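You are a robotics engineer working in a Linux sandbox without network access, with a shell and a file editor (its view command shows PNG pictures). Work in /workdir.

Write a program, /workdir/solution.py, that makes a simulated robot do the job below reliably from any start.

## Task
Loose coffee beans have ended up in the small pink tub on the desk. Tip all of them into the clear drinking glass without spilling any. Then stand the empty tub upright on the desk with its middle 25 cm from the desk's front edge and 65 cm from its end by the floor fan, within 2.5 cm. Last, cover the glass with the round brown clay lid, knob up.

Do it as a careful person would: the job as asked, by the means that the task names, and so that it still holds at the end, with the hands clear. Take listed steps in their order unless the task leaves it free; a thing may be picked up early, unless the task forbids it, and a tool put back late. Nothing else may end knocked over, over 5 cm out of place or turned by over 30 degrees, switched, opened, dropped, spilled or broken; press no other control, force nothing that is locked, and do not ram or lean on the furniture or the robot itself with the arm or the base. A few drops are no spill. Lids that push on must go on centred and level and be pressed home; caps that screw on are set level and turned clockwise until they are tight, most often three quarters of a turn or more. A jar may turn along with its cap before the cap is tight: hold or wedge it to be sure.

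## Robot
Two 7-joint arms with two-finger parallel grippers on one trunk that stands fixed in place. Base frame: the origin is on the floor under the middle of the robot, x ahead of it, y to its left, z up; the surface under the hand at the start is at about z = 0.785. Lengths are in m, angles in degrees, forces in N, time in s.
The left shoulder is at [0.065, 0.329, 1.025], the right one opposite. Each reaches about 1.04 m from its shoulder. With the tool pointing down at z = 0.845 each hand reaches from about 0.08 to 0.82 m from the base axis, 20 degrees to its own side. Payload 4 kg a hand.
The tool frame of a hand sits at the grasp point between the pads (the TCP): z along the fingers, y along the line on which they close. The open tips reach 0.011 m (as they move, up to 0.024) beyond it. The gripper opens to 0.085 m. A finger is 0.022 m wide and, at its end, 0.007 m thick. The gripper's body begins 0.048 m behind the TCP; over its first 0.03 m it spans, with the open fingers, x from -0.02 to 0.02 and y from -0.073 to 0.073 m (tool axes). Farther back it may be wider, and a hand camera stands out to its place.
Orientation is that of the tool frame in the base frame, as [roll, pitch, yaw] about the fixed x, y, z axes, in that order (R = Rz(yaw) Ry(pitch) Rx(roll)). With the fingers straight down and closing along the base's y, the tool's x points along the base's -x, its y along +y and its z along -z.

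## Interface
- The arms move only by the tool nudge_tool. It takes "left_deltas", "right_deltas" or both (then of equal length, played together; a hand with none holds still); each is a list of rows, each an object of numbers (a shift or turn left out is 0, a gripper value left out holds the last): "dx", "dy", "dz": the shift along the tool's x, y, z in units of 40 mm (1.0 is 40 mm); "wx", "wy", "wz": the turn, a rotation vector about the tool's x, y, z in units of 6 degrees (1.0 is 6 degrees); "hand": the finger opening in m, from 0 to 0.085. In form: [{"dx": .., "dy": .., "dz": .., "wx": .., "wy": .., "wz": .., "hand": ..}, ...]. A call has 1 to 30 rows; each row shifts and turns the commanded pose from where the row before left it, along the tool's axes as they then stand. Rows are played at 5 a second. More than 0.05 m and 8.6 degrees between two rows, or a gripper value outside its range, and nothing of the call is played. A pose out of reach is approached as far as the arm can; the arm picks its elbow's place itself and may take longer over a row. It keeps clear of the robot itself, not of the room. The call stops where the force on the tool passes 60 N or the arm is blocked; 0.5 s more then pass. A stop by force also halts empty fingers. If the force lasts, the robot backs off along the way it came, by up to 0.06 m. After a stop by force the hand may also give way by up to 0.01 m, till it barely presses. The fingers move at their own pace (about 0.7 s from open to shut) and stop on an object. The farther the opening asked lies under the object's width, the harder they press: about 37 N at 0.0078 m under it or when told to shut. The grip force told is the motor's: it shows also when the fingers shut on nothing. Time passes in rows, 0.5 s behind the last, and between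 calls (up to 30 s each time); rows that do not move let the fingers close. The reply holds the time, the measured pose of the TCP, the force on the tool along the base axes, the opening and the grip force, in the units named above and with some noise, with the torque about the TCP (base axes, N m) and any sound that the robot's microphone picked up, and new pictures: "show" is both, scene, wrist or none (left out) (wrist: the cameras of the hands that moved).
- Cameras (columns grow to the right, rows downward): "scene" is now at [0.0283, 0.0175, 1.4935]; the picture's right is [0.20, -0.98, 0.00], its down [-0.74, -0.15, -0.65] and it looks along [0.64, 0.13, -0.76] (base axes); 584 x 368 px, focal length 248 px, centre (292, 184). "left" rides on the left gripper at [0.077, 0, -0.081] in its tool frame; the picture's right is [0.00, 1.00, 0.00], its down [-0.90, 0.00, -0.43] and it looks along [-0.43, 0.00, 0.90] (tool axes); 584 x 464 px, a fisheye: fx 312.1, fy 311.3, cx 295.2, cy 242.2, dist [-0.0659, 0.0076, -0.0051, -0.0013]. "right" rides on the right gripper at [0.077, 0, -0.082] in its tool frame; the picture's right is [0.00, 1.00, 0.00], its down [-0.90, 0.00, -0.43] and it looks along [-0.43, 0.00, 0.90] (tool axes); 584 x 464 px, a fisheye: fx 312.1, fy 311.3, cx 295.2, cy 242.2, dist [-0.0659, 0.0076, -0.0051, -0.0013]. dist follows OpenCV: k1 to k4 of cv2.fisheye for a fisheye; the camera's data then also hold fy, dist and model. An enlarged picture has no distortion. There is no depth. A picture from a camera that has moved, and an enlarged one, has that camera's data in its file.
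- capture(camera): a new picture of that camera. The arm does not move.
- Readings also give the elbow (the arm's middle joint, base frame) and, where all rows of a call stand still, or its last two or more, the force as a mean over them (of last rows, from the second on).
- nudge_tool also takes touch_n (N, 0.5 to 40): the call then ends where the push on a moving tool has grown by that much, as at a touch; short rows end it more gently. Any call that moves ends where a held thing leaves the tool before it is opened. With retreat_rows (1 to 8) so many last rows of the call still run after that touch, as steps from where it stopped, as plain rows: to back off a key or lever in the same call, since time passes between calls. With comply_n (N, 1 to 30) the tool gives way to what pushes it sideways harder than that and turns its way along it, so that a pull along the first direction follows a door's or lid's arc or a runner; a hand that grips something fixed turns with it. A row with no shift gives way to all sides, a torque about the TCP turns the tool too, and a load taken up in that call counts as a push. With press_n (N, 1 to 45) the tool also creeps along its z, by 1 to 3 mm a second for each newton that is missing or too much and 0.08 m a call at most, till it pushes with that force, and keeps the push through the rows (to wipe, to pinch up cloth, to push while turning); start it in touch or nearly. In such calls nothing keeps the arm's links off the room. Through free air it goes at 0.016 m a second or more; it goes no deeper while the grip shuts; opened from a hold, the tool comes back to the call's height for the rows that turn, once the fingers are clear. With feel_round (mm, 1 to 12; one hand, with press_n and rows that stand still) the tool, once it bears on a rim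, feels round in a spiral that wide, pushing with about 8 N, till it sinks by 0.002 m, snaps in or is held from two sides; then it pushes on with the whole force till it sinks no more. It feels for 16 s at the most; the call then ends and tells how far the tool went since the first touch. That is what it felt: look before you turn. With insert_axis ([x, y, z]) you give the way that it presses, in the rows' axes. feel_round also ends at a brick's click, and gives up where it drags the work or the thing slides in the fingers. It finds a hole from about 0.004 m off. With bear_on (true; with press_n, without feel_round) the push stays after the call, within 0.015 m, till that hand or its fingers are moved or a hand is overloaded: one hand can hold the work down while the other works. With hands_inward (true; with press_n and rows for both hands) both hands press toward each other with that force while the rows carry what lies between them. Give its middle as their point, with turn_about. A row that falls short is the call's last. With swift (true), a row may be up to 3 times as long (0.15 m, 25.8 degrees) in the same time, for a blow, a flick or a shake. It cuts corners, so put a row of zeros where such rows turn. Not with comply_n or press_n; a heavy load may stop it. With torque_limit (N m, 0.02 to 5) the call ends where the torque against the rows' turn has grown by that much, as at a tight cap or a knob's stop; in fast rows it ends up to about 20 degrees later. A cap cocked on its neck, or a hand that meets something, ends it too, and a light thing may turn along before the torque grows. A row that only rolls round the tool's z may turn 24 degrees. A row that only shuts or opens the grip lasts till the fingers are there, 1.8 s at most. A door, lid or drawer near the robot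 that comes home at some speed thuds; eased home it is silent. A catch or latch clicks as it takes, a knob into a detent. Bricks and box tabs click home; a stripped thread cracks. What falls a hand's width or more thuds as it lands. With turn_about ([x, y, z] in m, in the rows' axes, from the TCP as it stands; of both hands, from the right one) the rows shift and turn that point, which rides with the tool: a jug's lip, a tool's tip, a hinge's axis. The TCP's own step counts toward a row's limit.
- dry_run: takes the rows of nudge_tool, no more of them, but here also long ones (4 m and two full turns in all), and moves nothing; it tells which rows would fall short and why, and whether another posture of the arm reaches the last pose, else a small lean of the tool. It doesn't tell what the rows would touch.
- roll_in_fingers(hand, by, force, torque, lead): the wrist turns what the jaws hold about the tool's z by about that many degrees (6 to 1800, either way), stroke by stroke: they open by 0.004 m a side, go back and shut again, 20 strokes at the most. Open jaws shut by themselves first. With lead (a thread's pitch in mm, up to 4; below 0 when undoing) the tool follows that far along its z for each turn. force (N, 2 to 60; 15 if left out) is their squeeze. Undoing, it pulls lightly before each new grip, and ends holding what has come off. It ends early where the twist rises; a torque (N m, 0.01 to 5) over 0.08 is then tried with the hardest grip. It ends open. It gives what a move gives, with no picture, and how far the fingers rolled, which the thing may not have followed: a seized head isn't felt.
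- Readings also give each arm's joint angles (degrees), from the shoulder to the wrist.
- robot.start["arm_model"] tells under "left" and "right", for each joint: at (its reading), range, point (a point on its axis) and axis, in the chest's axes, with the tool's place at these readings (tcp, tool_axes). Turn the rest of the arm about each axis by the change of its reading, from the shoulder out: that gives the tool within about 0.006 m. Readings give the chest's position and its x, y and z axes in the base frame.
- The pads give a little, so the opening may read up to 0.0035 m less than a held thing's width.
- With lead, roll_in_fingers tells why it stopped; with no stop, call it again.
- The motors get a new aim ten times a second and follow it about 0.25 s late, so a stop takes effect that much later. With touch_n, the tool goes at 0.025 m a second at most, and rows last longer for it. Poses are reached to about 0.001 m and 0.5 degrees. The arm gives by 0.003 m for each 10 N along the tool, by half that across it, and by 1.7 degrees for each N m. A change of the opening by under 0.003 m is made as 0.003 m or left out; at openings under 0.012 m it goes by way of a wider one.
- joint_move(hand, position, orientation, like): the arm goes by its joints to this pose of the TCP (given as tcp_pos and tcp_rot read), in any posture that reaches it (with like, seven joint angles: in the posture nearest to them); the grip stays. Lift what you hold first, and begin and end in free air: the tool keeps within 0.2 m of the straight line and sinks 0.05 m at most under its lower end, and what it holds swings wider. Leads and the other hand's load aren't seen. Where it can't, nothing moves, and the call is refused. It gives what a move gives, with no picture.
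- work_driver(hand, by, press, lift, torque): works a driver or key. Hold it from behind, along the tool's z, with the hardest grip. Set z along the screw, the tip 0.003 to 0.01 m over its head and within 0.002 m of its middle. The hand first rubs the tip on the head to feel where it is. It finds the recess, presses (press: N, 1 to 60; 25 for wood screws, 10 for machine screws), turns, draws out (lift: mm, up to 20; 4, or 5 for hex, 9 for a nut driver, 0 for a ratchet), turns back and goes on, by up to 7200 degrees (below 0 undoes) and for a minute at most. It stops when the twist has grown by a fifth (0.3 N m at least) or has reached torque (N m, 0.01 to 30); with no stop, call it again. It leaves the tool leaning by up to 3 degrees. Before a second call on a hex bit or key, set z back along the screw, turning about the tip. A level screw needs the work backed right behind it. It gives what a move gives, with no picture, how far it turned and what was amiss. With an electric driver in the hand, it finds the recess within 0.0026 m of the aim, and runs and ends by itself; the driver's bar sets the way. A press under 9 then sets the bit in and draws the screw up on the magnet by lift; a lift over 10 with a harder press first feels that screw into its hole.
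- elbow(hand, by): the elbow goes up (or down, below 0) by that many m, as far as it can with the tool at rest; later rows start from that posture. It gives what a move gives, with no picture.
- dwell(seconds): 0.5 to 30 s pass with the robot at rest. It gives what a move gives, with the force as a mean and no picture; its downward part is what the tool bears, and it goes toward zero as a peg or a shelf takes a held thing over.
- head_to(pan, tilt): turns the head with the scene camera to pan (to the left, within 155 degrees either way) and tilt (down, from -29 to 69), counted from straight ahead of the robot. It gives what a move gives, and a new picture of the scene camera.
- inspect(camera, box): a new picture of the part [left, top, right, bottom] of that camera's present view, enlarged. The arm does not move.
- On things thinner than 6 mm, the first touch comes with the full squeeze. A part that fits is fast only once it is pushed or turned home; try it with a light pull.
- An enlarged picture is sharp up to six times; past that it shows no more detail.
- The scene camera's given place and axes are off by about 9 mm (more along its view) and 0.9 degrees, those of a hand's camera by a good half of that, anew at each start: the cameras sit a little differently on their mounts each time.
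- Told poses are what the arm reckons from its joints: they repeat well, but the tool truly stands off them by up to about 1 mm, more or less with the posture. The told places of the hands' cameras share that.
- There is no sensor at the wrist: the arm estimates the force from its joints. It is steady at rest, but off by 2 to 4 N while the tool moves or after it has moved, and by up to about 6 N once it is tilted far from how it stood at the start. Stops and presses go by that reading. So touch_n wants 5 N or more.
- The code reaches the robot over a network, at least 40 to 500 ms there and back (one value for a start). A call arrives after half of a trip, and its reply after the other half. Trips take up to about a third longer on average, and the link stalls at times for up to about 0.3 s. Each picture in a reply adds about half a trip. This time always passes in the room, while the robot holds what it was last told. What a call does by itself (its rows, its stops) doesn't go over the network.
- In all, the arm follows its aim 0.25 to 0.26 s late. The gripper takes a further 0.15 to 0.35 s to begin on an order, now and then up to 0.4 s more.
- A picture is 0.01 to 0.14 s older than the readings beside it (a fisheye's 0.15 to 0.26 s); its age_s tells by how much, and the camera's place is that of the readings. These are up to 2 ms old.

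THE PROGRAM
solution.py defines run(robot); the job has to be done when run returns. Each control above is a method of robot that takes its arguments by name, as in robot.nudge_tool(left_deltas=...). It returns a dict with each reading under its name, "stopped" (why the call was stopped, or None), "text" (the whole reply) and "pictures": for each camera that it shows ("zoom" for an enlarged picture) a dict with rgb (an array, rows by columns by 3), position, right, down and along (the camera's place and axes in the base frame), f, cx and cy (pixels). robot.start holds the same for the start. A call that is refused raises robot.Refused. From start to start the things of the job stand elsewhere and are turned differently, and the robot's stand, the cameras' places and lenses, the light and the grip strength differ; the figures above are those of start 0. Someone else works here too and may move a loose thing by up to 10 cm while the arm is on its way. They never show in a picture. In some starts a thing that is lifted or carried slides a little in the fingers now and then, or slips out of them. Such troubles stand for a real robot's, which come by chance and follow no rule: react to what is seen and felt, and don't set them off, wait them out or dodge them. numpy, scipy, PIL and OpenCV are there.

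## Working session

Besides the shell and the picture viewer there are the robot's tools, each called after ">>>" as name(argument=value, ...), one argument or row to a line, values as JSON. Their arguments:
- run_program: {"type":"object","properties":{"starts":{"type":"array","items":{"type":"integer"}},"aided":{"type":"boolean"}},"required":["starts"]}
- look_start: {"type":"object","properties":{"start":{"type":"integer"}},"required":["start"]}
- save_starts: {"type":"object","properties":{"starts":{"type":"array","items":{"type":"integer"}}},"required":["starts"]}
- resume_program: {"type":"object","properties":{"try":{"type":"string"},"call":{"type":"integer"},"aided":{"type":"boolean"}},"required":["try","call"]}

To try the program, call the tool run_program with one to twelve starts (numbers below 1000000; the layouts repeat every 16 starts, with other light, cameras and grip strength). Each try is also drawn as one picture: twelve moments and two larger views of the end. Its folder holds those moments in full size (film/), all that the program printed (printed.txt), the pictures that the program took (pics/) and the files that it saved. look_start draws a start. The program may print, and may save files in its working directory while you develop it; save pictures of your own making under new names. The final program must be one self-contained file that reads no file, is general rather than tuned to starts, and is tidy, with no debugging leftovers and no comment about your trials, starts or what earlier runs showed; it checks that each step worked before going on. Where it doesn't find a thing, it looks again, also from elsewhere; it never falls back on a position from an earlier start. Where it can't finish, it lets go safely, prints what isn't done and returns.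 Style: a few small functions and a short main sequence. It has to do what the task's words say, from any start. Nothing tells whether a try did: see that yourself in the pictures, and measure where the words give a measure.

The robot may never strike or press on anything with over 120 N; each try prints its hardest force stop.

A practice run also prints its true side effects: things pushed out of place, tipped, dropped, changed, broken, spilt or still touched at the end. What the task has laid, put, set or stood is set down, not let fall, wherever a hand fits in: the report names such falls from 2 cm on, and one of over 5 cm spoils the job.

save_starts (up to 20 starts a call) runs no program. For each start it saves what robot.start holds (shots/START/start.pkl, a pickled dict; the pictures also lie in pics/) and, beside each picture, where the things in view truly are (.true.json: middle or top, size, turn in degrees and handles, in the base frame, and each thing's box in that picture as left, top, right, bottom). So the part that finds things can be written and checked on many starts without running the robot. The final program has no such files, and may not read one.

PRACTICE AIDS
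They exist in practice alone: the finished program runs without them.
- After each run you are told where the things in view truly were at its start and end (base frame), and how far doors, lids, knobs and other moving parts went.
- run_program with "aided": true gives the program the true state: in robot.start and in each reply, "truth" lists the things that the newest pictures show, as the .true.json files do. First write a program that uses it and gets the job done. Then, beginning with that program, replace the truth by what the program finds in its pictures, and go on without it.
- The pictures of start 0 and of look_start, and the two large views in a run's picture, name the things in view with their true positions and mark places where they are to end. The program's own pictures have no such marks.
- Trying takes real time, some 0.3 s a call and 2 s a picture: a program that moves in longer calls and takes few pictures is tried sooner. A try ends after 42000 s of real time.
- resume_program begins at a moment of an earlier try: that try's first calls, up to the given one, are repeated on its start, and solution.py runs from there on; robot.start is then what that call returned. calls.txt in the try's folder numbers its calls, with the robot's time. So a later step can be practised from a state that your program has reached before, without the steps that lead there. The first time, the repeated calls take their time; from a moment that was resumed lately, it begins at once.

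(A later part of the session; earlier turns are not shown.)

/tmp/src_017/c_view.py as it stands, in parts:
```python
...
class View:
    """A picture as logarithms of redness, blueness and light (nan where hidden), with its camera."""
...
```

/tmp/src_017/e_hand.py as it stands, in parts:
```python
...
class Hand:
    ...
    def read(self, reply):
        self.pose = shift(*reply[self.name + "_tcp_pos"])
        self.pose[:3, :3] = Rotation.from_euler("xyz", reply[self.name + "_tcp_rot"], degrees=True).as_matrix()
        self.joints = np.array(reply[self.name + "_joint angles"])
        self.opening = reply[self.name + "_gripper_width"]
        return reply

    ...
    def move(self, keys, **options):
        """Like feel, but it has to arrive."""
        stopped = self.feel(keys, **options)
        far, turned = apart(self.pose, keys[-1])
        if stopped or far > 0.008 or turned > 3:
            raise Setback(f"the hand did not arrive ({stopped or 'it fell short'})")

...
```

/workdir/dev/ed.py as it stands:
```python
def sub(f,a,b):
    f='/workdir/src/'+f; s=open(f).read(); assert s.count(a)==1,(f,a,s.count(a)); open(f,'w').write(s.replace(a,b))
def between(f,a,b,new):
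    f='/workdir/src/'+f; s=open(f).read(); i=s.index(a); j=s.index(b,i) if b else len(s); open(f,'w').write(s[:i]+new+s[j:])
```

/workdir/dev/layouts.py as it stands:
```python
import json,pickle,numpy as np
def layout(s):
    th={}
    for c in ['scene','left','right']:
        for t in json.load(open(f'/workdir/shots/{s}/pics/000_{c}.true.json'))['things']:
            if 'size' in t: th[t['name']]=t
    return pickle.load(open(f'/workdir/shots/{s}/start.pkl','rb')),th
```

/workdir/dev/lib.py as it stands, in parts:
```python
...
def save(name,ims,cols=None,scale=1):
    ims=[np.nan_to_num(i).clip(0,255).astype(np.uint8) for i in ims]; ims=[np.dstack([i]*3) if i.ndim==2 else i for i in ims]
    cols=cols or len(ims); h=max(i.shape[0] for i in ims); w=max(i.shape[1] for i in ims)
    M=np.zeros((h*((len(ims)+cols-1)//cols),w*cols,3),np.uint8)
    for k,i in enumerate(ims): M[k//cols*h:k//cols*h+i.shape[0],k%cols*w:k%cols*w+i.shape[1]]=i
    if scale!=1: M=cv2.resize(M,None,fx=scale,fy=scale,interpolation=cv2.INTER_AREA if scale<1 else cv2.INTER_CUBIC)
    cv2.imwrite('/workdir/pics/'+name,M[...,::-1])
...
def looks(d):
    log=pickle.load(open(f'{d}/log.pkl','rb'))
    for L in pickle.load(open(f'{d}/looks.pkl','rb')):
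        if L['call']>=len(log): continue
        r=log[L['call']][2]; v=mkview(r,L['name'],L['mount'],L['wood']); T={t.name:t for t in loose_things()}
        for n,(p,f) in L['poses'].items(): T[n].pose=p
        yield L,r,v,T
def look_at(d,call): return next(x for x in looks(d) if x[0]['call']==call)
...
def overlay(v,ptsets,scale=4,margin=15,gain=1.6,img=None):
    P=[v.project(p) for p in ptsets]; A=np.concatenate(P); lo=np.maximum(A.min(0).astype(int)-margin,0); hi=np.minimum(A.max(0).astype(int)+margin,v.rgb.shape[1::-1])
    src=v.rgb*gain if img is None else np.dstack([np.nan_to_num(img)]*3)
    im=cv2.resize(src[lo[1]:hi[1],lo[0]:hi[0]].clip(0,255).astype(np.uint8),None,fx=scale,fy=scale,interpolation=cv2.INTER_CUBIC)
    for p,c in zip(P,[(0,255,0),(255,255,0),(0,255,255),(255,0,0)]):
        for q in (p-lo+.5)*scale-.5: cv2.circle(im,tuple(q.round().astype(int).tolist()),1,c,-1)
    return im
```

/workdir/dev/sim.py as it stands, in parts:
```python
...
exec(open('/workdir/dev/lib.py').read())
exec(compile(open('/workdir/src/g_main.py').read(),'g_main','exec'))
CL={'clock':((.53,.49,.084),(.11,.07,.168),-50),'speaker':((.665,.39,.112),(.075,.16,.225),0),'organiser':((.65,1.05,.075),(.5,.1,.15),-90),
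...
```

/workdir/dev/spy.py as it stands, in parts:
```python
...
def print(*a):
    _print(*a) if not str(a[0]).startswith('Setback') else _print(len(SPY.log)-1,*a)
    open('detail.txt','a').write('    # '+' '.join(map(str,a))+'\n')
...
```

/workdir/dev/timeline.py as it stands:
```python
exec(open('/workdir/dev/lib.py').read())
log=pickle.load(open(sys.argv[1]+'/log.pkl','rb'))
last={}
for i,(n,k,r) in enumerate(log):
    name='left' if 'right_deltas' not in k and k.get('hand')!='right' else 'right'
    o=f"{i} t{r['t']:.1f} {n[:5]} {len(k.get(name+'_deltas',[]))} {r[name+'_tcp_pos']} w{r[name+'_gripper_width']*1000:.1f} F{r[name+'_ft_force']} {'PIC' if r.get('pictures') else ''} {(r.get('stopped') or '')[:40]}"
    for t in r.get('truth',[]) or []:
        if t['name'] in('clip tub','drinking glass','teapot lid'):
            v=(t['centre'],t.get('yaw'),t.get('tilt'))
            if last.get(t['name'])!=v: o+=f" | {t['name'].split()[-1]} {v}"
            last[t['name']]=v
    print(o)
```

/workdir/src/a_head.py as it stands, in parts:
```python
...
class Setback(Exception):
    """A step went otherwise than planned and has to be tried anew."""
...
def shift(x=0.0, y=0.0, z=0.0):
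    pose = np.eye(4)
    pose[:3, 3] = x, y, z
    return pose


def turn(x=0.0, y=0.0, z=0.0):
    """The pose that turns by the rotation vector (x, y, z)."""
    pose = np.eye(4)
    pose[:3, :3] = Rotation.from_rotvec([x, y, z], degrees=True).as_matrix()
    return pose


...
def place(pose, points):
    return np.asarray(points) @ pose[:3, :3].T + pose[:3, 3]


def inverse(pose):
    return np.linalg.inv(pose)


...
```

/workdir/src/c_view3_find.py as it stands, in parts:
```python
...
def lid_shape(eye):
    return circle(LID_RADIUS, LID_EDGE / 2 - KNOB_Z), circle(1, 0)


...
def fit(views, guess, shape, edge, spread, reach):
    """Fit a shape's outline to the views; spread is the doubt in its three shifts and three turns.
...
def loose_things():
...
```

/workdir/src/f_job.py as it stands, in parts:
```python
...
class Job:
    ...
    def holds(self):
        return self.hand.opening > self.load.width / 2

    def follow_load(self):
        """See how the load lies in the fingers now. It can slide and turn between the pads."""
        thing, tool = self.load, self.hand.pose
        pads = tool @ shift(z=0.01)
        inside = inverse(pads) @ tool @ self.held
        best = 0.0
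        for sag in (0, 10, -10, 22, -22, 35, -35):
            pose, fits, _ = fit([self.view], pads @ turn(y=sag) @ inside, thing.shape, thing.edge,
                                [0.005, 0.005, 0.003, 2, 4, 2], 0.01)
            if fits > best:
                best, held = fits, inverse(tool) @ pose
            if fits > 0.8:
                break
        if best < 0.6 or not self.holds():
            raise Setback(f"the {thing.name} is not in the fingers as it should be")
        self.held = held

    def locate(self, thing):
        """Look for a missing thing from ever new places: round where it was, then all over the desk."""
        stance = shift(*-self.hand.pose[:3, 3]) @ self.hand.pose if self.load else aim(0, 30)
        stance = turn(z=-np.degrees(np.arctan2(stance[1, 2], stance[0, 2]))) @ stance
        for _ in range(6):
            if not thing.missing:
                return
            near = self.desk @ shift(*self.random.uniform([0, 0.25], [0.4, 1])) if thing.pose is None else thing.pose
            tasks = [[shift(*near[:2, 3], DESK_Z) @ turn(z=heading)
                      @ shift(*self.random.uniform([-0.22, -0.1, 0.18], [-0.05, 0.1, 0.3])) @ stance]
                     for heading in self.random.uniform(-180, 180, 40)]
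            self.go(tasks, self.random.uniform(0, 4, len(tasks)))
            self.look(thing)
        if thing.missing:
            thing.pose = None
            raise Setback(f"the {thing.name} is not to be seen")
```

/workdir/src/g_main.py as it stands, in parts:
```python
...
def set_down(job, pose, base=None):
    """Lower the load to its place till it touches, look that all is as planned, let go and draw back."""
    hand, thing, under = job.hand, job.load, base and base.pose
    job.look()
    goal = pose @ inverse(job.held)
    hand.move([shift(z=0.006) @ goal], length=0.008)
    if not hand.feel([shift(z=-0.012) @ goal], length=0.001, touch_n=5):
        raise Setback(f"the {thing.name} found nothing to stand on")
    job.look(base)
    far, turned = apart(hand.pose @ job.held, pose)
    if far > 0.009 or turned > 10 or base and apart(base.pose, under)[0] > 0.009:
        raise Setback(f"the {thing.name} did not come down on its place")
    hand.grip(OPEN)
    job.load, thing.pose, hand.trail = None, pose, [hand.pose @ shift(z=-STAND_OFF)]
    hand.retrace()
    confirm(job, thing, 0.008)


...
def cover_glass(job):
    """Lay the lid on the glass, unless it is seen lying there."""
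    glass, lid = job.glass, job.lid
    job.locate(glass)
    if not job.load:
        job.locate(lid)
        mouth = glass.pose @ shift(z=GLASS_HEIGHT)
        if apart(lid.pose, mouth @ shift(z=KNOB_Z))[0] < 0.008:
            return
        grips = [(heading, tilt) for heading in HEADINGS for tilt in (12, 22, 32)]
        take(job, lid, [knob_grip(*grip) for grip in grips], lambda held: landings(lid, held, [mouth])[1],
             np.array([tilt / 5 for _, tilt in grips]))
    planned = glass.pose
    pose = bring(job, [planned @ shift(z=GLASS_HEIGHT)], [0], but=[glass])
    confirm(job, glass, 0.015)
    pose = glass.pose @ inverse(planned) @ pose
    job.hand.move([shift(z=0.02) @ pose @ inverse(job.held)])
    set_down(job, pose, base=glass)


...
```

>>> run_program(
  starts=[33,47,52,53,54,55,56,57,58,59,60,61],
  aided=true,
)

```text
start 33: the program ran to its end; ended at 177 s after 68 calls; force stops 0; side effects: none; picture: runs/018_start33/film.png
truly, at the start (base frame, m): clip tub middle [0.605, -0.501, 0.812], turned -45.0 degrees; drinking glass middle [0.519, -0.291, 0.845], turned -177.0 degrees; near desk middle [0.621, -0.514, 0.392], turned -45.0 degrees; teapot lid middle [0.281, -0.549, 0.8], turned -2.0 degrees; study lamp shade middle [0.698, -0.489, 1.136], turned to -70.0 degrees (shut -70.0, open 10.0)
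truly, at the end (base frame, m): clip tub middle [0.551, -0.44, 0.812], turned -59.0 degrees; drinking glass middle [0.519, -0.291, 0.845], turned -177.0 degrees; near desk middle [0.621, -0.514, 0.392], turned -45.0 degrees; teapot lid middle [0.519, -0.291, 0.92], turned 103.0 degrees; study lamp shade middle [0.698, -0.489, 1.136], turned to -70.0 degrees (shut -70.0, open 10.0); school atlas middle [0.824, -0.046, 0.792], turned 17.0 degrees
truly, parts that move: study lamp shade turns from -70 (shut) to 10 (open) degrees: -70 at the start, -70 to -70 on the way, -70 at the end; study lamp switch slides from 0 (shut) to 14 (open) mm: 0 at the start, 0 to 0 on the way, 0 at the end; clock winding key turns from 0 (shut) to 360 (open) degrees: -0 at the start, -0 to -0 on the way, -0 at the end
 14 t44 survey right spot [ 0.5616 -0.4312]: tube[2,0,1] glasse[1,0,0] lide[2,-1,0]
Done.

start 47: the program ran to its end; ended at 218 s after 68 calls; force stops 0; side effects: none; picture: runs/018_start47/film.png
truly, at the start (base frame, m): clip tub middle [0.863, 0.43, 0.812], turned 0.0 degrees; drinking glass middle [0.5, 0.319, 0.845], turned 174.0 degrees; near desk middle [0.802, 0.175, 0.392], turned 0.0 degrees; teapot lid middle [0.569, 0.183, 0.8], turned -11.0 degrees; study lamp shade middle [0.84, 0.248, 1.136], turned to -70.0 degrees (shut -70.0, open 10.0)
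truly, at the end (base frame, m): clip tub middle [0.701, 0.191, 0.812], turned -59.0 degrees; drinking glass middle [0.5, 0.319, 0.845], turned 174.0 degrees; near desk middle [0.802, 0.175, 0.392], turned 0.0 degrees; teapot lid middle [0.501, 0.318, 0.92], turned 34.0 degrees; study lamp shade middle [0.84, 0.248, 1.136], turned to -70.0 degrees (shut -70.0, open 10.0); ballpoint pen middle [0.785, -0.09, 0.79], turned 65.0 degrees; alarm clock middle [0.98, 0.03, 0.869], turned -50.0 degrees; clock winding key middle [1.014, 0.058, 0.853], turned to -0.0 degrees (shut 0.0, open 360.0)
truly, parts that move: study lamp shade turns from -70 (shut) to 10 (open) degrees: -70 at the start, -70 to -70 on the way, -70 at the end; study lamp switch slides from 0 (shut) to 14 (open) mm: 0 at the start, 0 to 0 on the way, 0 at the end; clock winding key turns from 0 (shut) to 360 (open) degrees: -0 at the start, -0 to -0 on the way, -0 at the end
 14 t62 survey left spot [0.7016 0.191 ]: tube[3,2,1] glasse[1,1,0] lide[0,1,0]
Done.

start 52: the program ran to its end; ended at 176 s after 68 calls; force stops 0; side effects: none; picture: runs/018_start52/film.png
truly, at the start (base frame, m): clip tub middle [0.934, 0.329, 0.812], turned 0.0 degrees; drinking glass middle [0.57, 0.148, 0.845], turned 55.0 degrees; near desk middle [0.802, 0.125, 0.392], turned 0.0 degrees; teapot lid middle [0.657, 0.003, 0.8], turned -16.0 degrees
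truly, at the end (base frame, m): clip tub middle [0.702, 0.141, 0.812], turned -45.0 degrees; drinking glass middle [0.57, 0.148, 0.845], turned 55.0 degrees; near desk middle [0.802, 0.125, 0.392], turned 0.0 degrees; teapot lid middle [0.57, 0.147, 0.92], turned -1.0 degrees; study lamp shade middle [0.84, 0.198, 1.136], turned to -70.0 degrees (shut -70.0, open 10.0); school atlas middle [0.615, 0.6, 0.792], turned 62.0 degrees; school book middle [0.925, 0.58, 0.812], turned -6.0 degrees; school book middle [0.933, 0.59, 0.801], turned -1.0 degrees; school book middle [0.925, 0.6, 0.79], turned 4.0 degrees; wooden toy house middle [1.098, 0.36, 0.976], turned 0.0 degrees; desk organiser middle [1.1, 0.54, 0.86], turned -90.0 degrees
truly, parts that move: study lamp shade turns from -70 (shut) to 10 (open) degrees: -70 at the start, -70 to -70 on the way, -70 at the end; study lamp switch slides from 0 (shut) to 14 (open) mm: 0 at the start, 0 to 0 on the way, 0 at the end; clock winding key turns from 0 (shut) to 360 (open) degrees: -0 at the start, -0 to -0 on the way, -0 at the end
 14 t55 survey left spot [0.7017 0.1417]: tube[1,1,1] glasse[0,0,0] lide[0,1,0]
Done.

start 53: the program ran to its end; ended at 203 s after 68 calls; force stops 0; side effects: none; picture: runs/018_start53/film.png
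truly, at the start (base frame, m): clip tub middle [0.388, 0.824, 0.812], turned 45.0 degrees; drinking glass middle [0.193, 0.661, 0.845], turned -163.0 degrees; near desk middle [0.515, 0.62, 0.392], turned 45.0 degrees; teapot lid middle [0.446, 0.293, 0.8], turned 118.0 degrees; study lamp shade middle [0.489, 0.698, 1.136], turned to -70.0 degrees (shut -70.0, open 10.0)
truly, at the end (base frame, m): clip tub middle [0.43, 0.561, 0.812], turned 30.0 degrees; drinking glass middle [0.193, 0.661, 0.845], turned -163.0 degrees; near desk middle [0.515, 0.62, 0.392], turned 45.0 degrees; teapot lid middle [0.194, 0.661, 0.92], turned -166.0 degrees; study lamp shade middle [0.489, 0.698, 1.136], turned to -70.0 degrees (shut -70.0, open 10.0); school atlas middle [0.046, 0.824, 0.792], turned 107.0 degrees
truly, parts that move: study lamp shade turns from -70 (shut) to 10 (open) degrees: -70 at the start, -70 to -70 on the way, -70 at the end; study lamp switch slides from 0 (shut) to 14 (open) mm: 0 at the start, 0 to 0 on the way, 0 at the end; clock winding key turns from 0 (shut) to 360 (open) degrees: -0 at the start, -0 to -0 on the way, -0 at the end
 14 t51 survey left spot [0.4316 0.5602]: tube[2,2,1] glasse[0,1,0] lide[1,0,0]
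Done.

start 54: the program ran to its end; ended at 202 s after 68 calls; force stops 0; side effects: none; picture: runs/018_start54/film.png
truly, at the start (base frame, m): clip tub middle [0.817, 0.099, 0.812], turned 0.0 degrees; drinking glass middle [0.517, 0.31, 0.845], turned -33.0 degrees; near desk middle [0.802, 0.125, 0.392], turned 0.0 degrees; teapot lid middle [0.534, -0.011, 0.8], turned -107.0 degrees
truly, at the end (base frame, m): clip tub middle [0.703, 0.141, 0.812], turned -75.0 degrees; drinking glass middle [0.517, 0.31, 0.845], turned -33.0 degrees; near desk middle [0.802, 0.125, 0.392], turned 0.0 degrees; teapot lid middle [0.516, 0.309, 0.92], turned -47.0 degrees; study lamp shade middle [0.84, 0.198, 1.136], turned to -70.0 degrees (shut -70.0, open 10.0); ballpoint pen middle [0.785, -0.14, 0.79], turned 65.0 degrees; alarm clock middle [0.98, -0.02, 0.869], turned -50.0 degrees
truly, parts that move: study lamp shade turns from -70 (shut) to 10 (open) degrees: -70 at the start, -70 to -70 on the way, -70 at the end; clock winding key turns from 0 (shut) to 360 (open) degrees: -0 at the start, -0 to -0 on the way, -0 at the end
 14 t57 survey left spot [0.7007 0.1406]: tube[2,0,1] glasse[0,1,0] lide[0,0,0]
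Done.

start 55: the program ran to its end; ended at 185 s after 68 calls; force stops 0; side effects: none; picture: runs/018_start55/film.png
truly, at the start (base frame, m): clip tub middle [0.922, 0.14, 0.812], turned 0.0 degrees; drinking glass middle [0.508, 0.157, 0.845], turned 60.0 degrees; near desk middle [0.802, 0.125, 0.392], turned 0.0 degrees; teapot lid middle [0.498, 0.036, 0.8], turned -178.0 degrees
truly, at the end (base frame, m): clip tub middle [0.704, 0.14, 0.812], turned -61.0 degrees; drinking glass middle [0.508, 0.157, 0.845], turned 60.0 degrees; near desk middle [0.802, 0.125, 0.392], turned 0.0 degrees; teapot lid middle [0.507, 0.157, 0.92], turned -178.0 degrees; study lamp shade middle [0.84, 0.198, 1.136], turned to -70.0 degrees (shut -70.0, open 10.0); ballpoint pen middle [0.785, -0.14, 0.79], turned 65.0 degrees
truly, parts that move: study lamp shade turns from -70 (shut) to 10 (open) degrees: -70 at the start, -70 to -70 on the way, -70 at the end; clock winding key turns from 0 (shut) to 360 (open) degrees: -0 at the start, -0 to -0 on the way, -0 at the end
 14 t55 survey left spot [0.702  0.1413]: tube[4,2,1] glasse[1,0,0] lide[2,0,0]
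Done.

start 56: the program ran to its end; ended at 197 s after 68 calls; force stops 0; side effects: none; picture: runs/018_start56/film.png
truly, at the start (base frame, m): clip tub middle [0.798, 0.257, 0.812], turned 0.0 degrees; drinking glass middle [0.505, 0.352, 0.845], turned -57.0 degrees; near desk middle [0.802, 0.125, 0.392], turned 0.0 degrees; teapot lid middle [0.673, -0.008, 0.8], turned 180.0 degrees; study lamp shade middle [0.84, 0.198, 1.136], turned to -70.0 degrees (shut -70.0, open 10.0)
truly, at the end (base frame, m): clip tub middle [0.7, 0.138, 0.812], turned 0.0 degrees; drinking glass middle [0.505, 0.352, 0.845], turned -57.0 degrees; near desk middle [0.802, 0.125, 0.392], turned 0.0 degrees; teapot lid middle [0.505, 0.352, 0.92], turned -165.0 degrees; study lamp shade middle [0.84, 0.198, 1.136], turned to -70.0 degrees (shut -70.0, open 10.0); school atlas middle [0.615, 0.6, 0.792], turned 62.0 degrees; school book middle [0.925, 0.58, 0.812], turned -6.0 degrees; school book middle [0.933, 0.59, 0.801], turned -1.0 degrees; school book middle [0.925, 0.6, 0.79], turned 4.0 degrees; wooden toy house middle [1.098, 0.36, 0.976], turned 0.0 degrees; desk organiser middle [1.1, 0.54, 0.86], turned -90.0 degrees
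truly, parts that move: study lamp shade turns from -70 (shut) to 10 (open) degrees: -70 at the start, -70 to -70 on the way, -70 at the end; study lamp switch slides from 0 (shut) to 14 (open) mm: 0 at the start, 0 to 0 on the way, 0 at the end; clock winding key turns from 0 (shut) to 360 (open) degrees: -0 at the start, -0 to -0 on the way, -0 at the end
 14 t55 survey left spot [0.7019 0.1378]: tube[3,-1,1] glasse[1,0,0] lide[0,-1,0]
Done.

start 57: the program ran to its end; ended at 183 s after 68 calls; force stops 0; side effects: none; picture: runs/018_start57/film.png
truly, at the start (base frame, m): clip tub middle [0.837, 0.234, 0.812], turned 0.0 degrees; drinking glass middle [0.51, 0.409, 0.845], turned -97.0 degrees; near desk middle [0.802, 0.175, 0.392], turned 0.0 degrees; teapot lid middle [0.652, 0.002, 0.8], turned 77.0 degrees
truly, at the end (base frame, m): clip tub middle [0.7, 0.193, 0.812], turned -75.0 degrees; drinking glass middle [0.51, 0.409, 0.845], turned -97.0 degrees; near desk middle [0.802, 0.175, 0.392], turned 0.0 degrees; teapot lid middle [0.51, 0.409, 0.92], turned 92.0 degrees; study lamp shade middle [0.84, 0.248, 1.136], turned to -70.0 degrees (shut -70.0, open 10.0); ballpoint pen middle [0.785, -0.09, 0.79], turned 65.0 degrees; alarm clock middle [0.98, 0.03, 0.869], turned -50.0 degrees
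truly, parts that move: study lamp shade turns from -70 (shut) to 10 (open) degrees: -70 at the start, -70 to -70 on the way, -70 at the end; clock winding key turns from 0 (shut) to 360 (open) degrees: -0 at the start, -0 to -0 on the way, -0 at the end
 14 t55 survey left spot [0.7004 0.1917]: tube[0,0,1] glasse[0,0,0] lide[0,0,0]
Done.

start 58: the program ran to its end; ended at 208 s after 75 calls; force stops 0; side effects: none; picture: runs/018_start58/film.png
truly, at the start (base frame, m): clip tub middle [0.909, 0.239, 0.812], turned 0.0 degrees; drinking glass middle [0.599, 0.408, 0.845], turned -77.0 degrees; near desk middle [0.802, 0.175, 0.392], turned 0.0 degrees; teapot lid middle [0.494, -0.146, 0.8], turned -167.0 degrees
truly, at the end (base frame, m): clip tub middle [0.701, 0.191, 0.812], turned -75.0 degrees; drinking glass middle [0.599, 0.408, 0.845], turned -77.0 degrees; near desk middle [0.802, 0.175, 0.392], turned 0.0 degrees; teapot lid middle [0.6, 0.408, 0.92], turned -136.0 degrees; study lamp shade middle [0.84, 0.248, 1.136], turned to -70.0 degrees (shut -70.0, open 10.0); ballpoint pen middle [0.785, -0.09, 0.79], turned 65.0 degrees; alarm clock middle [0.98, 0.03, 0.869], turned -50.0 degrees
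truly, parts that move: study lamp shade turns from -70 (shut) to 10 (open) degrees: -70 at the start, -70 to -70 on the way, -70 at the end; clock winding key turns from 0 (shut) to 360 (open) degrees: -0 at the start, -0 to -0 on the way, -0 at the end; study lamp switch slides from 0 (shut) to 14 (open) mm: 0 at the start, 0 to 0 on the way, 0 at the end
 14 t49 survey left spot [0.7029 0.1905]: tube[3,0,1] glasse[1,1,0] lide[1,0,0]
call 51 MOVED teapot lid [0.494, -0.146, 0.8] [0.512, -0.144, 0.8]
call 52 MOVED teapot lid [0.512, -0.144, 0.8] [0.563, -0.139, 0.8]
52 Setback: the lid is not where it was expected.
Done.

start 59: the program ran to its end; ended at 182 s after 68 calls; force stops 0; side effects: none; picture: runs/018_start59/film.png
truly, at the start (base frame, m): clip tub middle [0.893, 0.372, 0.812], turned 0.0 degrees; drinking glass middle [0.588, 0.348, 0.845], turned 29.0 degrees; near desk middle [0.802, 0.125, 0.392], turned 0.0 degrees; teapot lid middle [0.509, -0.151, 0.8], turned -112.0 degrees
truly, at the end (base frame, m): clip tub middle [0.702, 0.141, 0.812], turned -45.0 degrees; drinking glass middle [0.588, 0.348, 0.845], turned 29.0 degrees; near desk middle [0.802, 0.125, 0.392], turned 0.0 degrees; teapot lid middle [0.587, 0.347, 0.92], turned -34.0 degrees; study lamp shade middle [0.84, 0.198, 1.136], turned to -70.0 degrees (shut -70.0, open 10.0); ballpoint pen middle [0.785, -0.14, 0.79], turned 65.0 degrees; alarm clock middle [0.98, -0.02, 0.869], turned -50.0 degrees
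truly, parts that move: study lamp shade turns from -70 (shut) to 10 (open) degrees: -70 at the start, -70 to -70 on the way, -70 at the end; study lamp switch slides from 0 (shut) to 14 (open) mm: 0 at the start, 0 to 0 on the way, 0 at the end; clock winding key turns from 0 (shut) to 360 (open) degrees: -0 at the start, -0 to -0 on the way, -0 at the end
 14 t49 survey left spot [0.7018 0.142 ]: tube[4,3,1] glasse[1,2,0] lide[1,0,0]
Done.

start 60: the program ran to its end; ended at 185 s after 68 calls; force stops 0; side effects: none; picture: runs/018_start60/film.png
truly, at the start (base frame, m): clip tub middle [0.927, 0.235, 0.812], turned 0.0 degrees; drinking glass middle [0.705, 0.409, 0.845], turned 8.0 degrees; near desk middle [0.852, 0.175, 0.392], turned 0.0 degrees; teapot lid middle [0.565, 0.22, 0.8], turned 22.0 degrees
truly, at the end (base frame, m): clip tub middle [0.752, 0.189, 0.812], turned 30.0 degrees; drinking glass middle [0.705, 0.409, 0.845], turned 8.0 degrees; near desk middle [0.852, 0.175, 0.392], turned 0.0 degrees; teapot lid middle [0.706, 0.409, 0.92], turned 23.0 degrees; study lamp shade middle [0.89, 0.248, 1.136], turned to -70.0 degrees (shut -70.0, open 10.0); ballpoint pen middle [0.835, -0.09, 0.79], turned 65.0 degrees; alarm clock middle [1.03, 0.03, 0.869], turned -50.0 degrees; clock winding key middle [1.064, 0.058, 0.853], turned to -0.0 degrees (shut 0.0, open 360.0); tape roll middle [1.015, -0.09, 0.8], turned -47.0 degrees; mobile phone middle [0.95, -0.15, 0.789], turned 20.0 degrees
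truly, parts that move: study lamp shade turns from -70 (shut) to 10 (open) degrees: -70 at the start, -70 to -70 on the way, -70 at the end; clock winding key turns from 0 (shut) to 360 (open) degrees: -0 at the start, -0 to -0 on the way, -0 at the end
 14 t56 survey left spot [0.7528 0.191 ]: tube[3,0,1] glasse[1,0,0] lide[1,1,0]
Done.

start 61: the program ran to its end; ended at 190 s after 68 calls; force stops 0; side effects: none; picture: runs/018_start61/film.png
truly, at the start (base frame, m): clip tub middle [0.955, 0.431, 0.812], turned 0.0 degrees; drinking glass middle [0.502, 0.284, 0.845], turned -43.0 degrees; near desk middle [0.802, 0.175, 0.392], turned 0.0 degrees; teapot lid middle [0.57, -0.016, 0.8], turned -130.0 degrees
truly, at the end (base frame, m): clip tub middle [0.699, 0.191, 0.812], turned -74.0 degrees; drinking glass middle [0.502, 0.284, 0.845], turned -44.0 degrees; near desk middle [0.802, 0.175, 0.392], turned 0.0 degrees; teapot lid middle [0.502, 0.284, 0.92], turned -101.0 degrees; study lamp shade middle [0.84, 0.248, 1.136], turned to -70.0 degrees (shut -70.0, open 10.0); school atlas middle [0.615, 0.65, 0.792], turned 62.0 degrees; school book middle [0.925, 0.63, 0.812], turned -6.0 degrees; school book middle [0.933, 0.64, 0.801], turned -1.0 degrees; school book middle [0.925, 0.65, 0.79], turned 4.0 degrees; wooden toy house middle [1.098, 0.41, 0.976], turned 0.0 degrees; desk organiser middle [1.1, 0.59, 0.86], turned -90.0 degrees
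truly, parts that move: study lamp shade turns from -70 (shut) to 10 (open) degrees: -70 at the start, -70 to -70 on the way, -70 at the end; study lamp switch slides from 0 (shut) to 14 (open) mm: 0 at the start, 0 to 0 on the way, 0 at the end; clock winding key turns from 0 (shut) to 360 (open) degrees: -0 at the start, -0 to -0 on the way, -0 at the end
 14 t56 survey left spot [0.7009 0.1909]: tube[2,0,1] glasse[0,0,0] lide[0,0,0]
call 61 GLASS TILT 1
Done.
```

```bash
cd /workdir && ls runs | tail -14 && cat runs/018_start61/detail.txt | cut -c1-150 && python3 dev/timeline.py runs/018_start61 | sed -n 56,70p | cut -c1-220
```

```text
017_start50
017_start51
018_start33
018_start47
018_start52
018_start53
018_start54
018_start55
018_start56
018_start57
018_start58
018_start59
018_start60
018_start61
 14 t56 survey left spot [0.7009 0.1909]: tube[2,0,1] glasse[0,0,0] lide[0,0,0]
    #  14 t56 survey left spot [0.7009 0.1909]: tube[2,0,1] glasse[0,0,0] lide[0,0,0]
 16 t72 confirm/take: tube[-1,0,1]
 18 t74 confirm/take: tube[-1,-1,1]
 20 t79 confirm/take: tube[0,-1,1]
 23 t83 take BEANS: tub*e[0,0,0] tilt 1/0 w3
 25 t91 confirm/tip_beans BEANS: tub*e[3,0,-1] tilt 1/1 w3 glasse[1,1,0]
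 27 t97 confirm/tip_beans BEANS: tub*e[1,1,-1] tilt 45/45 w3 glasse[1,0,0]
 29 t103 confirm/tip_beans BEANS: tub*e[0,1,-2] tilt 70/70 w3 glasse[0,1,0]
 31 t108 tip_beans BEANS: tub*e[0,2,1] tilt 85/85 w3
 33 t112 tip_beans BEANS: tub*e[0,1,0] tilt 101/100 w3
 35 t116 tip_beans BEANS: tub*e[-2,-2,-1] tilt 113/114 w3
 37 t122 tip_beans: tub*e[-1,-2,1] tilt 136/136 w3
 41 t140 set_down: tub*e[1,0,0] tilt 1/1 w3
 44 t145 set_down: tub*e[1,0,-1] tilt 1/1 w3
 47 t149 confirm/set_down: tube[1,0,1]
 49 t161 confirm/take: lide[2,0,0]
 51 t163 confirm/take: lide[1,0,0]
 53 t166 confirm/take: lide[1,0,0]
 56 t170 take: lid*e[2,-1,1] tilt 1/0 w20
 58 t176 confirm/cover_glass: glasse[1,0,0] lid*e[2,0,7] tilt 8/1 w20
 60 t179 set_down: lid*e[1,-1,8] tilt 1/8 w19
    # call 61 GLASS TILT 1
 63 t182 set_down: lid*e[2,-1,3] tilt 1/0 w20
 66 t186 confirm/set_down: lide[2,0,0]
 68 t190 locate/stand_tub: tube[1,-1,1]
    # Done.
55 t169.4 nudge 4 [0.574, -0.014, 0.8578] w19.5 F[-1.1, -0.1, -0.1]   | lid ([0.571, -0.017, 0.83], -130.0, 0)
56 t170.2 nudge 1 [0.5744, -0.014, 0.8579] w19.5 F[-0.2, -0.1, 0.1] PIC 
57 t175.7 nudge 21 [0.5247, 0.3764, 0.9744] w19.5 F[-0.8, -0.8, 1.3]   | lid ([0.523, 0.372, 0.946], -100.0, 1)
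58 t176.5 nudge 1 [0.5248, 0.3759, 0.9752] w19.5 F[-0.4, -0.4, 0.9] PIC  | lid ([0.524, 0.372, 0.947], -100.0, 1)
59 t178.0 nudge 4 [0.4996, 0.2862, 0.9611] w19.5 F[-0.2, 0.6, 0.9]   | lid ([0.502, 0.284, 0.933], -100.0, 8)
60 t178.8 nudge 1 [0.4996, 0.2862, 0.9611] w19.1 F[-0.3, 0.4, 1.0] PIC 
61 t179.9 nudge 2 [0.5005, 0.2866, 0.9492] w19.5 F[0.0, -0.6, 5.5]   | glass ([0.501, 0.283, 0.846], -43.0, 1) | lid ([0.502, 0.284, 0.921], -101.0, 2)
62 t181.3 nudge 21 [0.5009, 0.2861, 0.9484] w19.5 F[-0.3, 0.0, 1.7]  stopped in row 4 (left hand): the force  | glass ([0.502, 0.284, 0.845], -44.0, 0) | lid ([0.502, 0.284, 0.92], -101.0, 0)
63 t182.1 nudge 1 [0.5009, 0.2861, 0.9485] w19.5 F[-0.3, -0.1, 1.5] PIC 
64 t183.8 nudge 2 [0.501, 0.2861, 0.9485] w39.8 F[-0.5, -0.2, 2.2]  
65 t185.4 nudge 5 [0.4973, 0.295, 1.0178] w39.8 F[-0.4, 0.6, 1.7]  
66 t186.2 nudge 1 [0.4971, 0.295, 1.0183] w39.8 F[0.2, 0.8, 1.5] PIC 
67 t189.6 nudge 11 [0.7134, 0.42, 0.9635] w39.8 F[0.1, 0.4, 2.1]  
68 t190.4 nudge 1 [0.7132, 0.4201, 0.9639] w39.8 F[-0.1, 0.2, 2.1] PIC 
```

View /workdir/runs/018_start61/film.png

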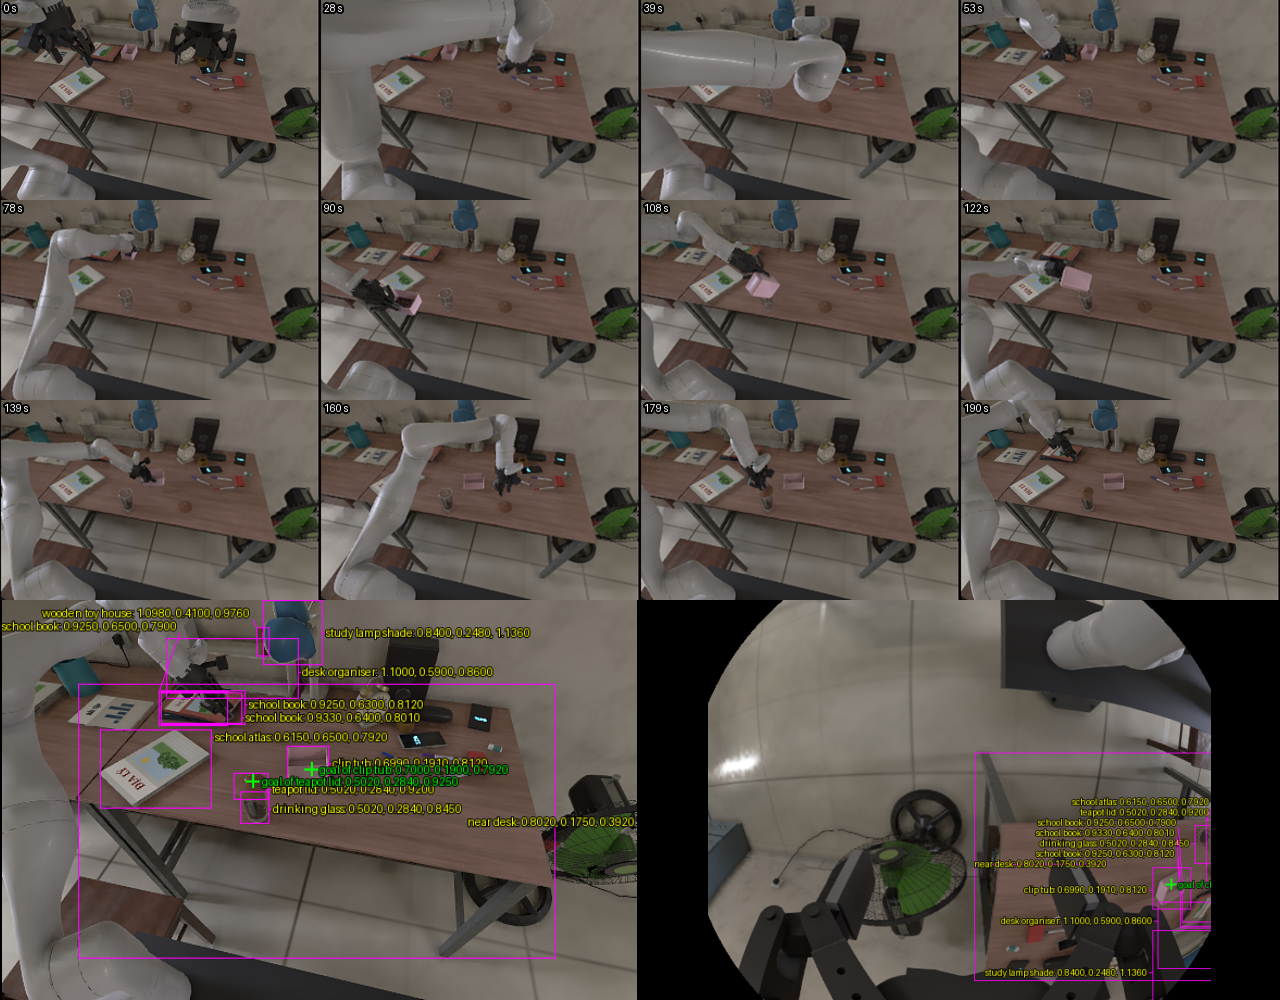

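```bash
cd /workdir && python3 - <<'EOF'
exec(open('/workdir/dev/lib.py').read())
ims=[]
for c in (56,58,60,63):
    L,r,v,T=look_at('runs/018_start61',c); tool=v.tool; pts=lid_shape(0)[0]
    ims.append(overlay(v,[place(tool@L['held'],pts),place(tool@L['after']['held'],pts)],scale=2,margin=40))
    lid=T['lid']; pads=tool@shift(z=.01); inside=inverse(pads)@tool@L['held']
    for sag in (0,10,-10):
        pose,fits,ins=fit([v],pads@turn(y=sag)@inside,lid.shape,lid.edge,[0.005,0.005,0.003,2,4,2],0.01)
        print(c,sag,round(fits,2),round(ins,2),(inverse(tool@L['held'])@pose)[:3,3].round(4),np.degrees(np.arccos(pose[2,2])).round(1))
save('lid61.png',ims,2)
EOF
```

```text
56 0 1.0 0.58 [ 0.0005 -0.0015  0.0015] 0.6
56 10 0.93 0.62 [ 0.0043  0.0026 -0.006 ] 18.9
56 -10 1.0 0.58 [ 0.0005 -0.0019  0.0014] 1.2
58 0 0.96 0.58 [ 0.002  -0.0004  0.0058] 8.4
58 10 1.0 0.6 [ 0.0018 -0.0002  0.0059] 7.9
58 -10 1.0 0.58 [ 0.0013 -0.0055  0.0104] 11.7
60 0 0.97 0.6 [-0.0001  0.0001  0.0004] 0.9
60 10 0.93 0.6 [-0.0001  0.      0.0003] 0.7
60 -10 0.96 0.58 [ 0.     -0.0002  0.0001] 0.1
63 0 0.97 0.6 [-0.0004 -0.0005 -0.0049] 1.4
63 10 0.9 0.62 [-0.0006 -0.0026 -0.0035] 5.8
63 -10 0.97 0.6 [-0.0004 -0.0008 -0.0051] 2.0
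```

View /workdir/pics/lid61.png

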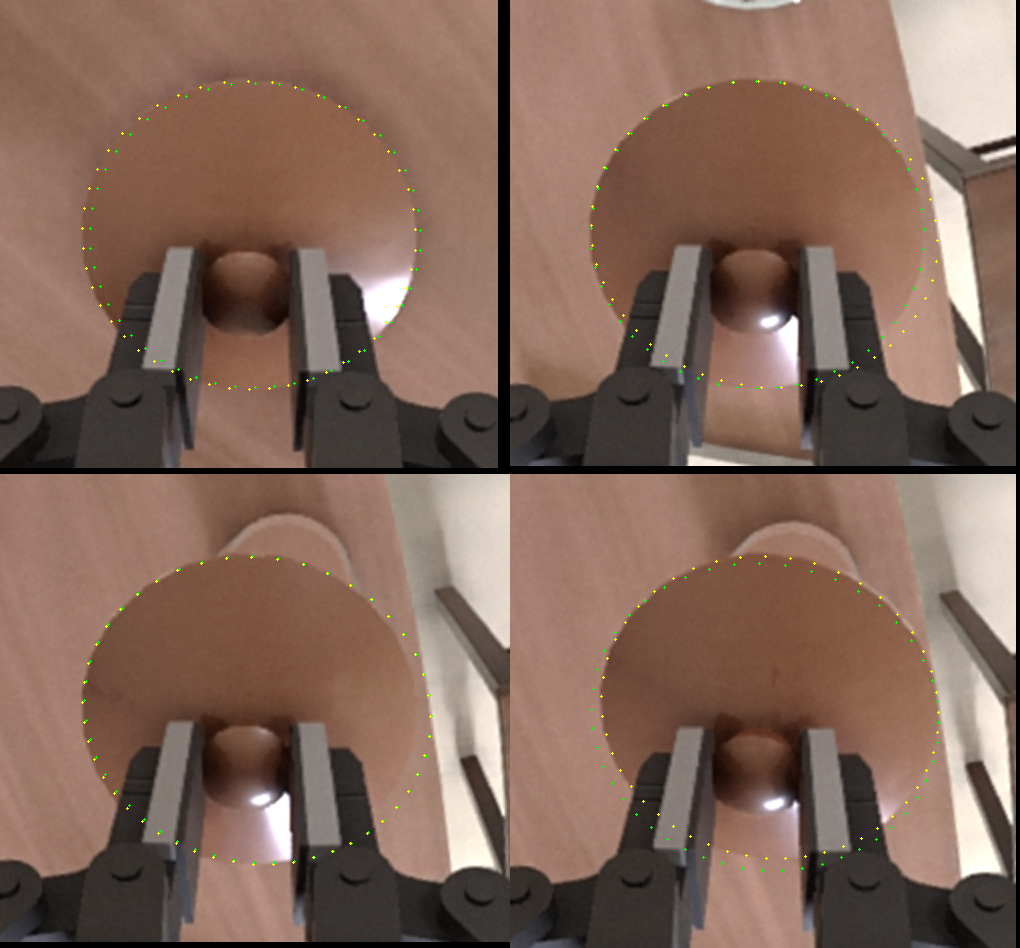

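```bash
cd /workdir && cat > dev/loadeval.py <<'EOF'
exec(open('/workdir/dev/lib.py').read())
NM={'tub':'clip tub','lid':'teapot lid'}; MID={'tub':-0.0275,'lid':-0.011}
if not os.path.exists('/tmp/loads.pkl') or 'fresh' in sys.argv:
    S=[]
    for d in sorted(glob.glob('/workdir/runs/01[6-9]_*')+glob.glob('/workdir/runs/02*')):
        if not os.path.exists(d+'/looks.pkl'): continue
        seq=None
        for L,r,v,T in looks(d):
            if not L['load']: seq=None; continue
            t={t['name']:t for t in r.get('truth',[]) or []}.get(NM[L['load']])
            if seq is None: seq=dict(d=d[-11:],name=L['load'],held=L['held'],looks=[]); S.append(seq)
            del v.rgb; v.colour=v.colour.astype(np.float16)
            seq['looks'].append((L['call'],v.__dict__,t))
    pickle.dump(S,open('/tmp/loads.pkl','wb'))
S=pickle.load(open('/tmp/loads.pkl','rb')); T={t.name:t for t in loose_things()}
def variant(tries):
    def f(v,thing,held):
        tool=v.tool; pads=tool@shift(z=.01); inside=inverse(pads)@tool@held; best=0; out=held
        for sag,spread,reach,enough in tries:
            pose,fits,_=fit([v],pads@turn(y=sag)@inside,thing.shape,thing.edge,spread,reach)
            if fits>best: best,out=fits,inverse(tool)@pose
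            if fits>enough: break
        return out,best
    return f
def evaluate(f,label,show=4.5):
    E={'tub':[],'lid':[]}
    for s in S:
        held=s['held']
        for call,dct,t in s['looks']:
            v=View.__new__(View); v.__dict__.update(dct); v.colour=v.colour.astype(np.float32)
            if v.opening<.001: break
            held,best=f(v,T[s['name']],held); P=v.tool@held
            if not t: continue
            e=(place(P,[0,0,MID[s['name']]])-t['centre'])*1000; tl=np.degrees(np.arccos(min(P[2,2],1)))-t.get('tilt',0)
            E[s['name']].append((np.linalg.norm(e),abs(tl),best))
            if np.linalg.norm(e)>show or abs(tl)>show or best<.75: print('   ',s['d'],call,s['name'],e.round(),round(tl,1),round(best,2))
    for n,e in E.items(): e=np.array(e); print(label,n,len(e),'mm',np.percentile(e[:,0],[50,90,100]).round(1),'deg',np.percentile(e[:,1],[50,90,100]).round(1),'fit',np.percentile(e[:,2],[0,5,50]).round(2),flush=True)
SAGS=(0,10,-10,22,-22,35,-35); W=[0.005,0.005,0.003,2,4,2]
if __name__=='__main__':
    evaluate(variant([(s,W,.01,.8) for s in SAGS]),'old')
    evaluate(variant([(0,[.001,.001,.0005,.3,.6,.3],.004,.75)]+[(s,W,.01,.8) for s in SAGS]),'narrow first')
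EOF
OMP_NUM_THREADS=1 python3 dev/loadeval.py fresh
```

```text
    016_start32 19 tub [-4. -2.  1.] 0.1 1.0
    016_start32 23 tub [-4. -1.  2.] 0.2 1.0
    016_start32 35 tub [-3. -3.  2.] -1.6 1.0
    016_start32 47 lid [-3. -3.  3.] 0.8 1.0
    016_start32 51 lid [-3. -3.  3.] 0.0 0.96
    016_start38 19 tub [-4. -3.  2.] 0.3 1.0
    016_start38 21 tub [-5. -4.  4.] -0.6 1.0
    016_start38 23 tub [-8.  0. -0.] -1.5 1.0
    016_start38 25 tub [-7.  3. -2.] -0.4 1.0
    016_start38 27 tub [-4.  4. -3.] 0.4 1.0
    016_start38 29 tub [-2.  2. -4.] -1.1 0.98
    016_start38 35 tub [-7. -0.  4.] -2.7 1.0
    016_start38 47 lid [-7.  1.  4.] 0.1 1.0
    016_start38 49 lid [-5. -4.  3.] -1.7 1.0
    016_start38 51 lid [-5. -4.  3.] -1.4 0.96
    016_start43 19 tub [-3.  2. -5.] 1.0 1.0
    016_start43 21 tub [-0.  3. -8.] 1.0 1.0
    016_start43 23 tub [-1.  4. -7.] 0.5 1.0
    016_start43 25 tub [-1.  4. -6.] -0.5 1.0
    016_start43 27 tub [-1.  3. -7.] 0.4 1.0
    016_start43 29 tub [-6. -3. -3.] -1.5 0.98
    016_start43 31 tub [-3. -4.  2.] 0.7 1.0
    016_start43 33 tub [-2. -5.  3.] 0.1 1.0
    016_start43 35 tub [-1. -4.  6.] 0.7 1.0
    016_start43 37 tub [-2. -2.  8.] -0.1 0.91
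    016_start43 41 tub [-1.  4. -6.] -0.1 1.0
    016_start43 46 tub [-1.  4. -5.] -0.4 1.0
    017_start39 48 tub [-4. -2. -0.] -0.5 1.0
    017_start43 54 lid [ 1.  1. 11.] 12.9 0.93
    017_start43 56 lid [0. 1. 9.] -11.8 0.93
    017_start46 35 tub [ 0. -5.  1.] 0.2 1.0
    017_start50 35 tub [ 2. -4.  0.] -1.2 1.0
    018_start33 44 tub [ 3. -0. -3.] 0.3 1.0
    018_start56 25 tub [ 3. -1. -3.] 3.4 1.0
    018_start60 58 lid [-1. -1.  0.] 5.5 0.93
    018_start61 58 lid [ 2. -0.  7.] 7.4 0.96
    018_start61 60 lid [ 1. -1.  8.] -7.1 0.97
old tub 316 mm [1.8 4.  8.8] deg [0.5 1.5 3.4] fit [0.91 0.98 1.  ]
old lid 120 mm [ 1.7  3.4 10.7] deg [ 0.7  1.8 12.9] fit [0.82 0.92 1.  ]
    016_start32 19 tub [-4. -2.  1.] 0.4 1.0
    016_start32 23 tub [-4. -1.  2.] -0.1 1.0
    016_start32 35 tub [-3. -3.  2.] 0.2 1.0
    016_start32 47 lid [-2. -3.  3.] 0.4 1.0
    016_start32 51 lid [-2. -3.  3.] -0.2 0.96
    016_start38 19 tub [-4. -3.  2.] 0.1 1.0
    016_start38 21 tub [-5. -4.  4.] -0.6 1.0
    016_start38 23 tub [-8.  1. -0.] -1.5 1.0
    016_start38 25 tub [-6.  3. -2.] -0.8 1.0
    016_start38 27 tub [-4.  4. -3.] 0.3 1.0
    016_start38 29 tub [-3.  2. -4.] -0.6 0.98
    016_start38 35 tub [-7. -0.  4.] -2.9 1.0
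    016_start38 47 lid [-7.  1.  4.] 0.2 1.0
    016_start38 49 lid [-5. -4.  3.] -3.6 1.0
    016_start38 51 lid [-5. -4.  3.] -0.3 0.96
    016_start43 19 tub [-3.  2. -5.] 0.6 1.0
    016_start43 21 tub [-0.  3. -8.] 0.8 1.0
    016_start43 23 tub [-2.  4. -6.] 0.7 1.0
    016_start43 25 tub [-1.  4. -5.] -0.4 1.0
    016_start43 27 tub [-1.  3. -7.] 0.9 1.0
    016_start43 29 tub [-6. -3. -3.] -1.1 1.0
    016_start43 31 tub [-3. -4.  1.] 0.2 1.0
    016_start43 33 tub [-2. -5.  3.] 0.1 1.0
    016_start43 35 tub [-1. -4.  6.] 0.6 1.0
    016_start43 37 tub [-2. -2.  7.] -0.1 0.91
    016_start43 41 tub [-1.  5. -6.] -0.4 1.0
    016_start43 46 tub [-1.  4. -5.] -0.5 1.0
narrow first tub 316 mm [1.7 3.4 8.9] deg [0.4 1.1 2.9] fit [0.91 0.98 1.  ]
narrow first lid 120 mm [1.5 2.8 8. ] deg [0.4 1.2 3.9] fit [0.83 0.89 1.  ]
```

```bash
cd /workdir && python3 - <<'EOF'
exec(open('/workdir/dev/ed.py').read())
between('f_job.py','    def follow_load(self):','    def locate','''    def follow_load(self):
        """See how the load lies in the fingers now: as before, or else slid and turned between the pads."""
        thing, tool = self.load, self.hand.pose
        pads = tool @ shift(z=0.01)
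        inside = inverse(pads) @ tool @ self.held
        trials = [(0, [0.001, 0.001, 0.0005, 0.3, 0.6, 0.3], 0.004)] + [
            (sag, [0.005, 0.005, 0.003, 2, 4, 2], 0.01) for sag in (0, 10, -10, 22, -22, 35, -35)]
        best = 0.0
        for sag, spread, reach in trials:
            pose, fits, _ = fit([self.view], pads @ turn(y=sag) @ inside, thing.shape, thing.edge, spread, reach)
            if fits > best:
                best, held = fits, inverse(tool) @ pose
            if fits > 0.78:
                break
        if best < 0.6 or not self.holds():
            raise Setback(f"the {thing.name} is not in the fingers as it should be")
        self.held = held

''')
sub('g_main.py','hand.move([shift(z=0.006) @ goal], length=0.008)','hand.move([shift(z=0.012) @ goal], length=0.008)')
sub('g_main.py','job.hand.move([shift(z=0.02) @ pose @ inverse(job.held)])','job.hand.move([shift(z=0.025) @ pose @ inverse(job.held)])')
EOF
grep -l -E "tilt" runs/01[0-8]*/detail.txt | head -0; for f in runs/01[0-8]*/detail.txt; do awk -v f=$f '/\*e/ && /take|set_down/ {for(i=1;i<=NF;i++) if($i=="tilt"){split($(i+1),a,"/"); if(a[2]+0>4) print f, $0}}' $f; done | cut -c1-170; grep -h "left the tool" runs/*/printed.txt | wc -l; grep -l "left the tool" runs/*/printed.txt
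```

```text
runs/017_start43/detail.txt  39 t131 set_down: tub*e[1,1,0] tilt 4/5 fit 1.00 w3
runs/017_start43/detail.txt  58 t164 set_down: lid*e[-1,1,2] tilt 14/12 fit 0.96 w20
runs/017_start45/detail.txt  39 t134 set_down: tub*e[1,-1,0] tilt 6/8 fit 0.96 w3
runs/017_start50/detail.txt  39 t152 set_down: tub*e[0,0,1] tilt 5/7 fit 1.00 w3
runs/018_start60/detail.txt  60 t172 set_down: lid*e[0,1,2] tilt 6/6 w20
runs/018_start61/detail.txt  60 t179 set_down: lid*e[1,-1,8] tilt 1/8 w19
2
runs/013_start3/printed.txt
runs/017_start39/printed.txt
```

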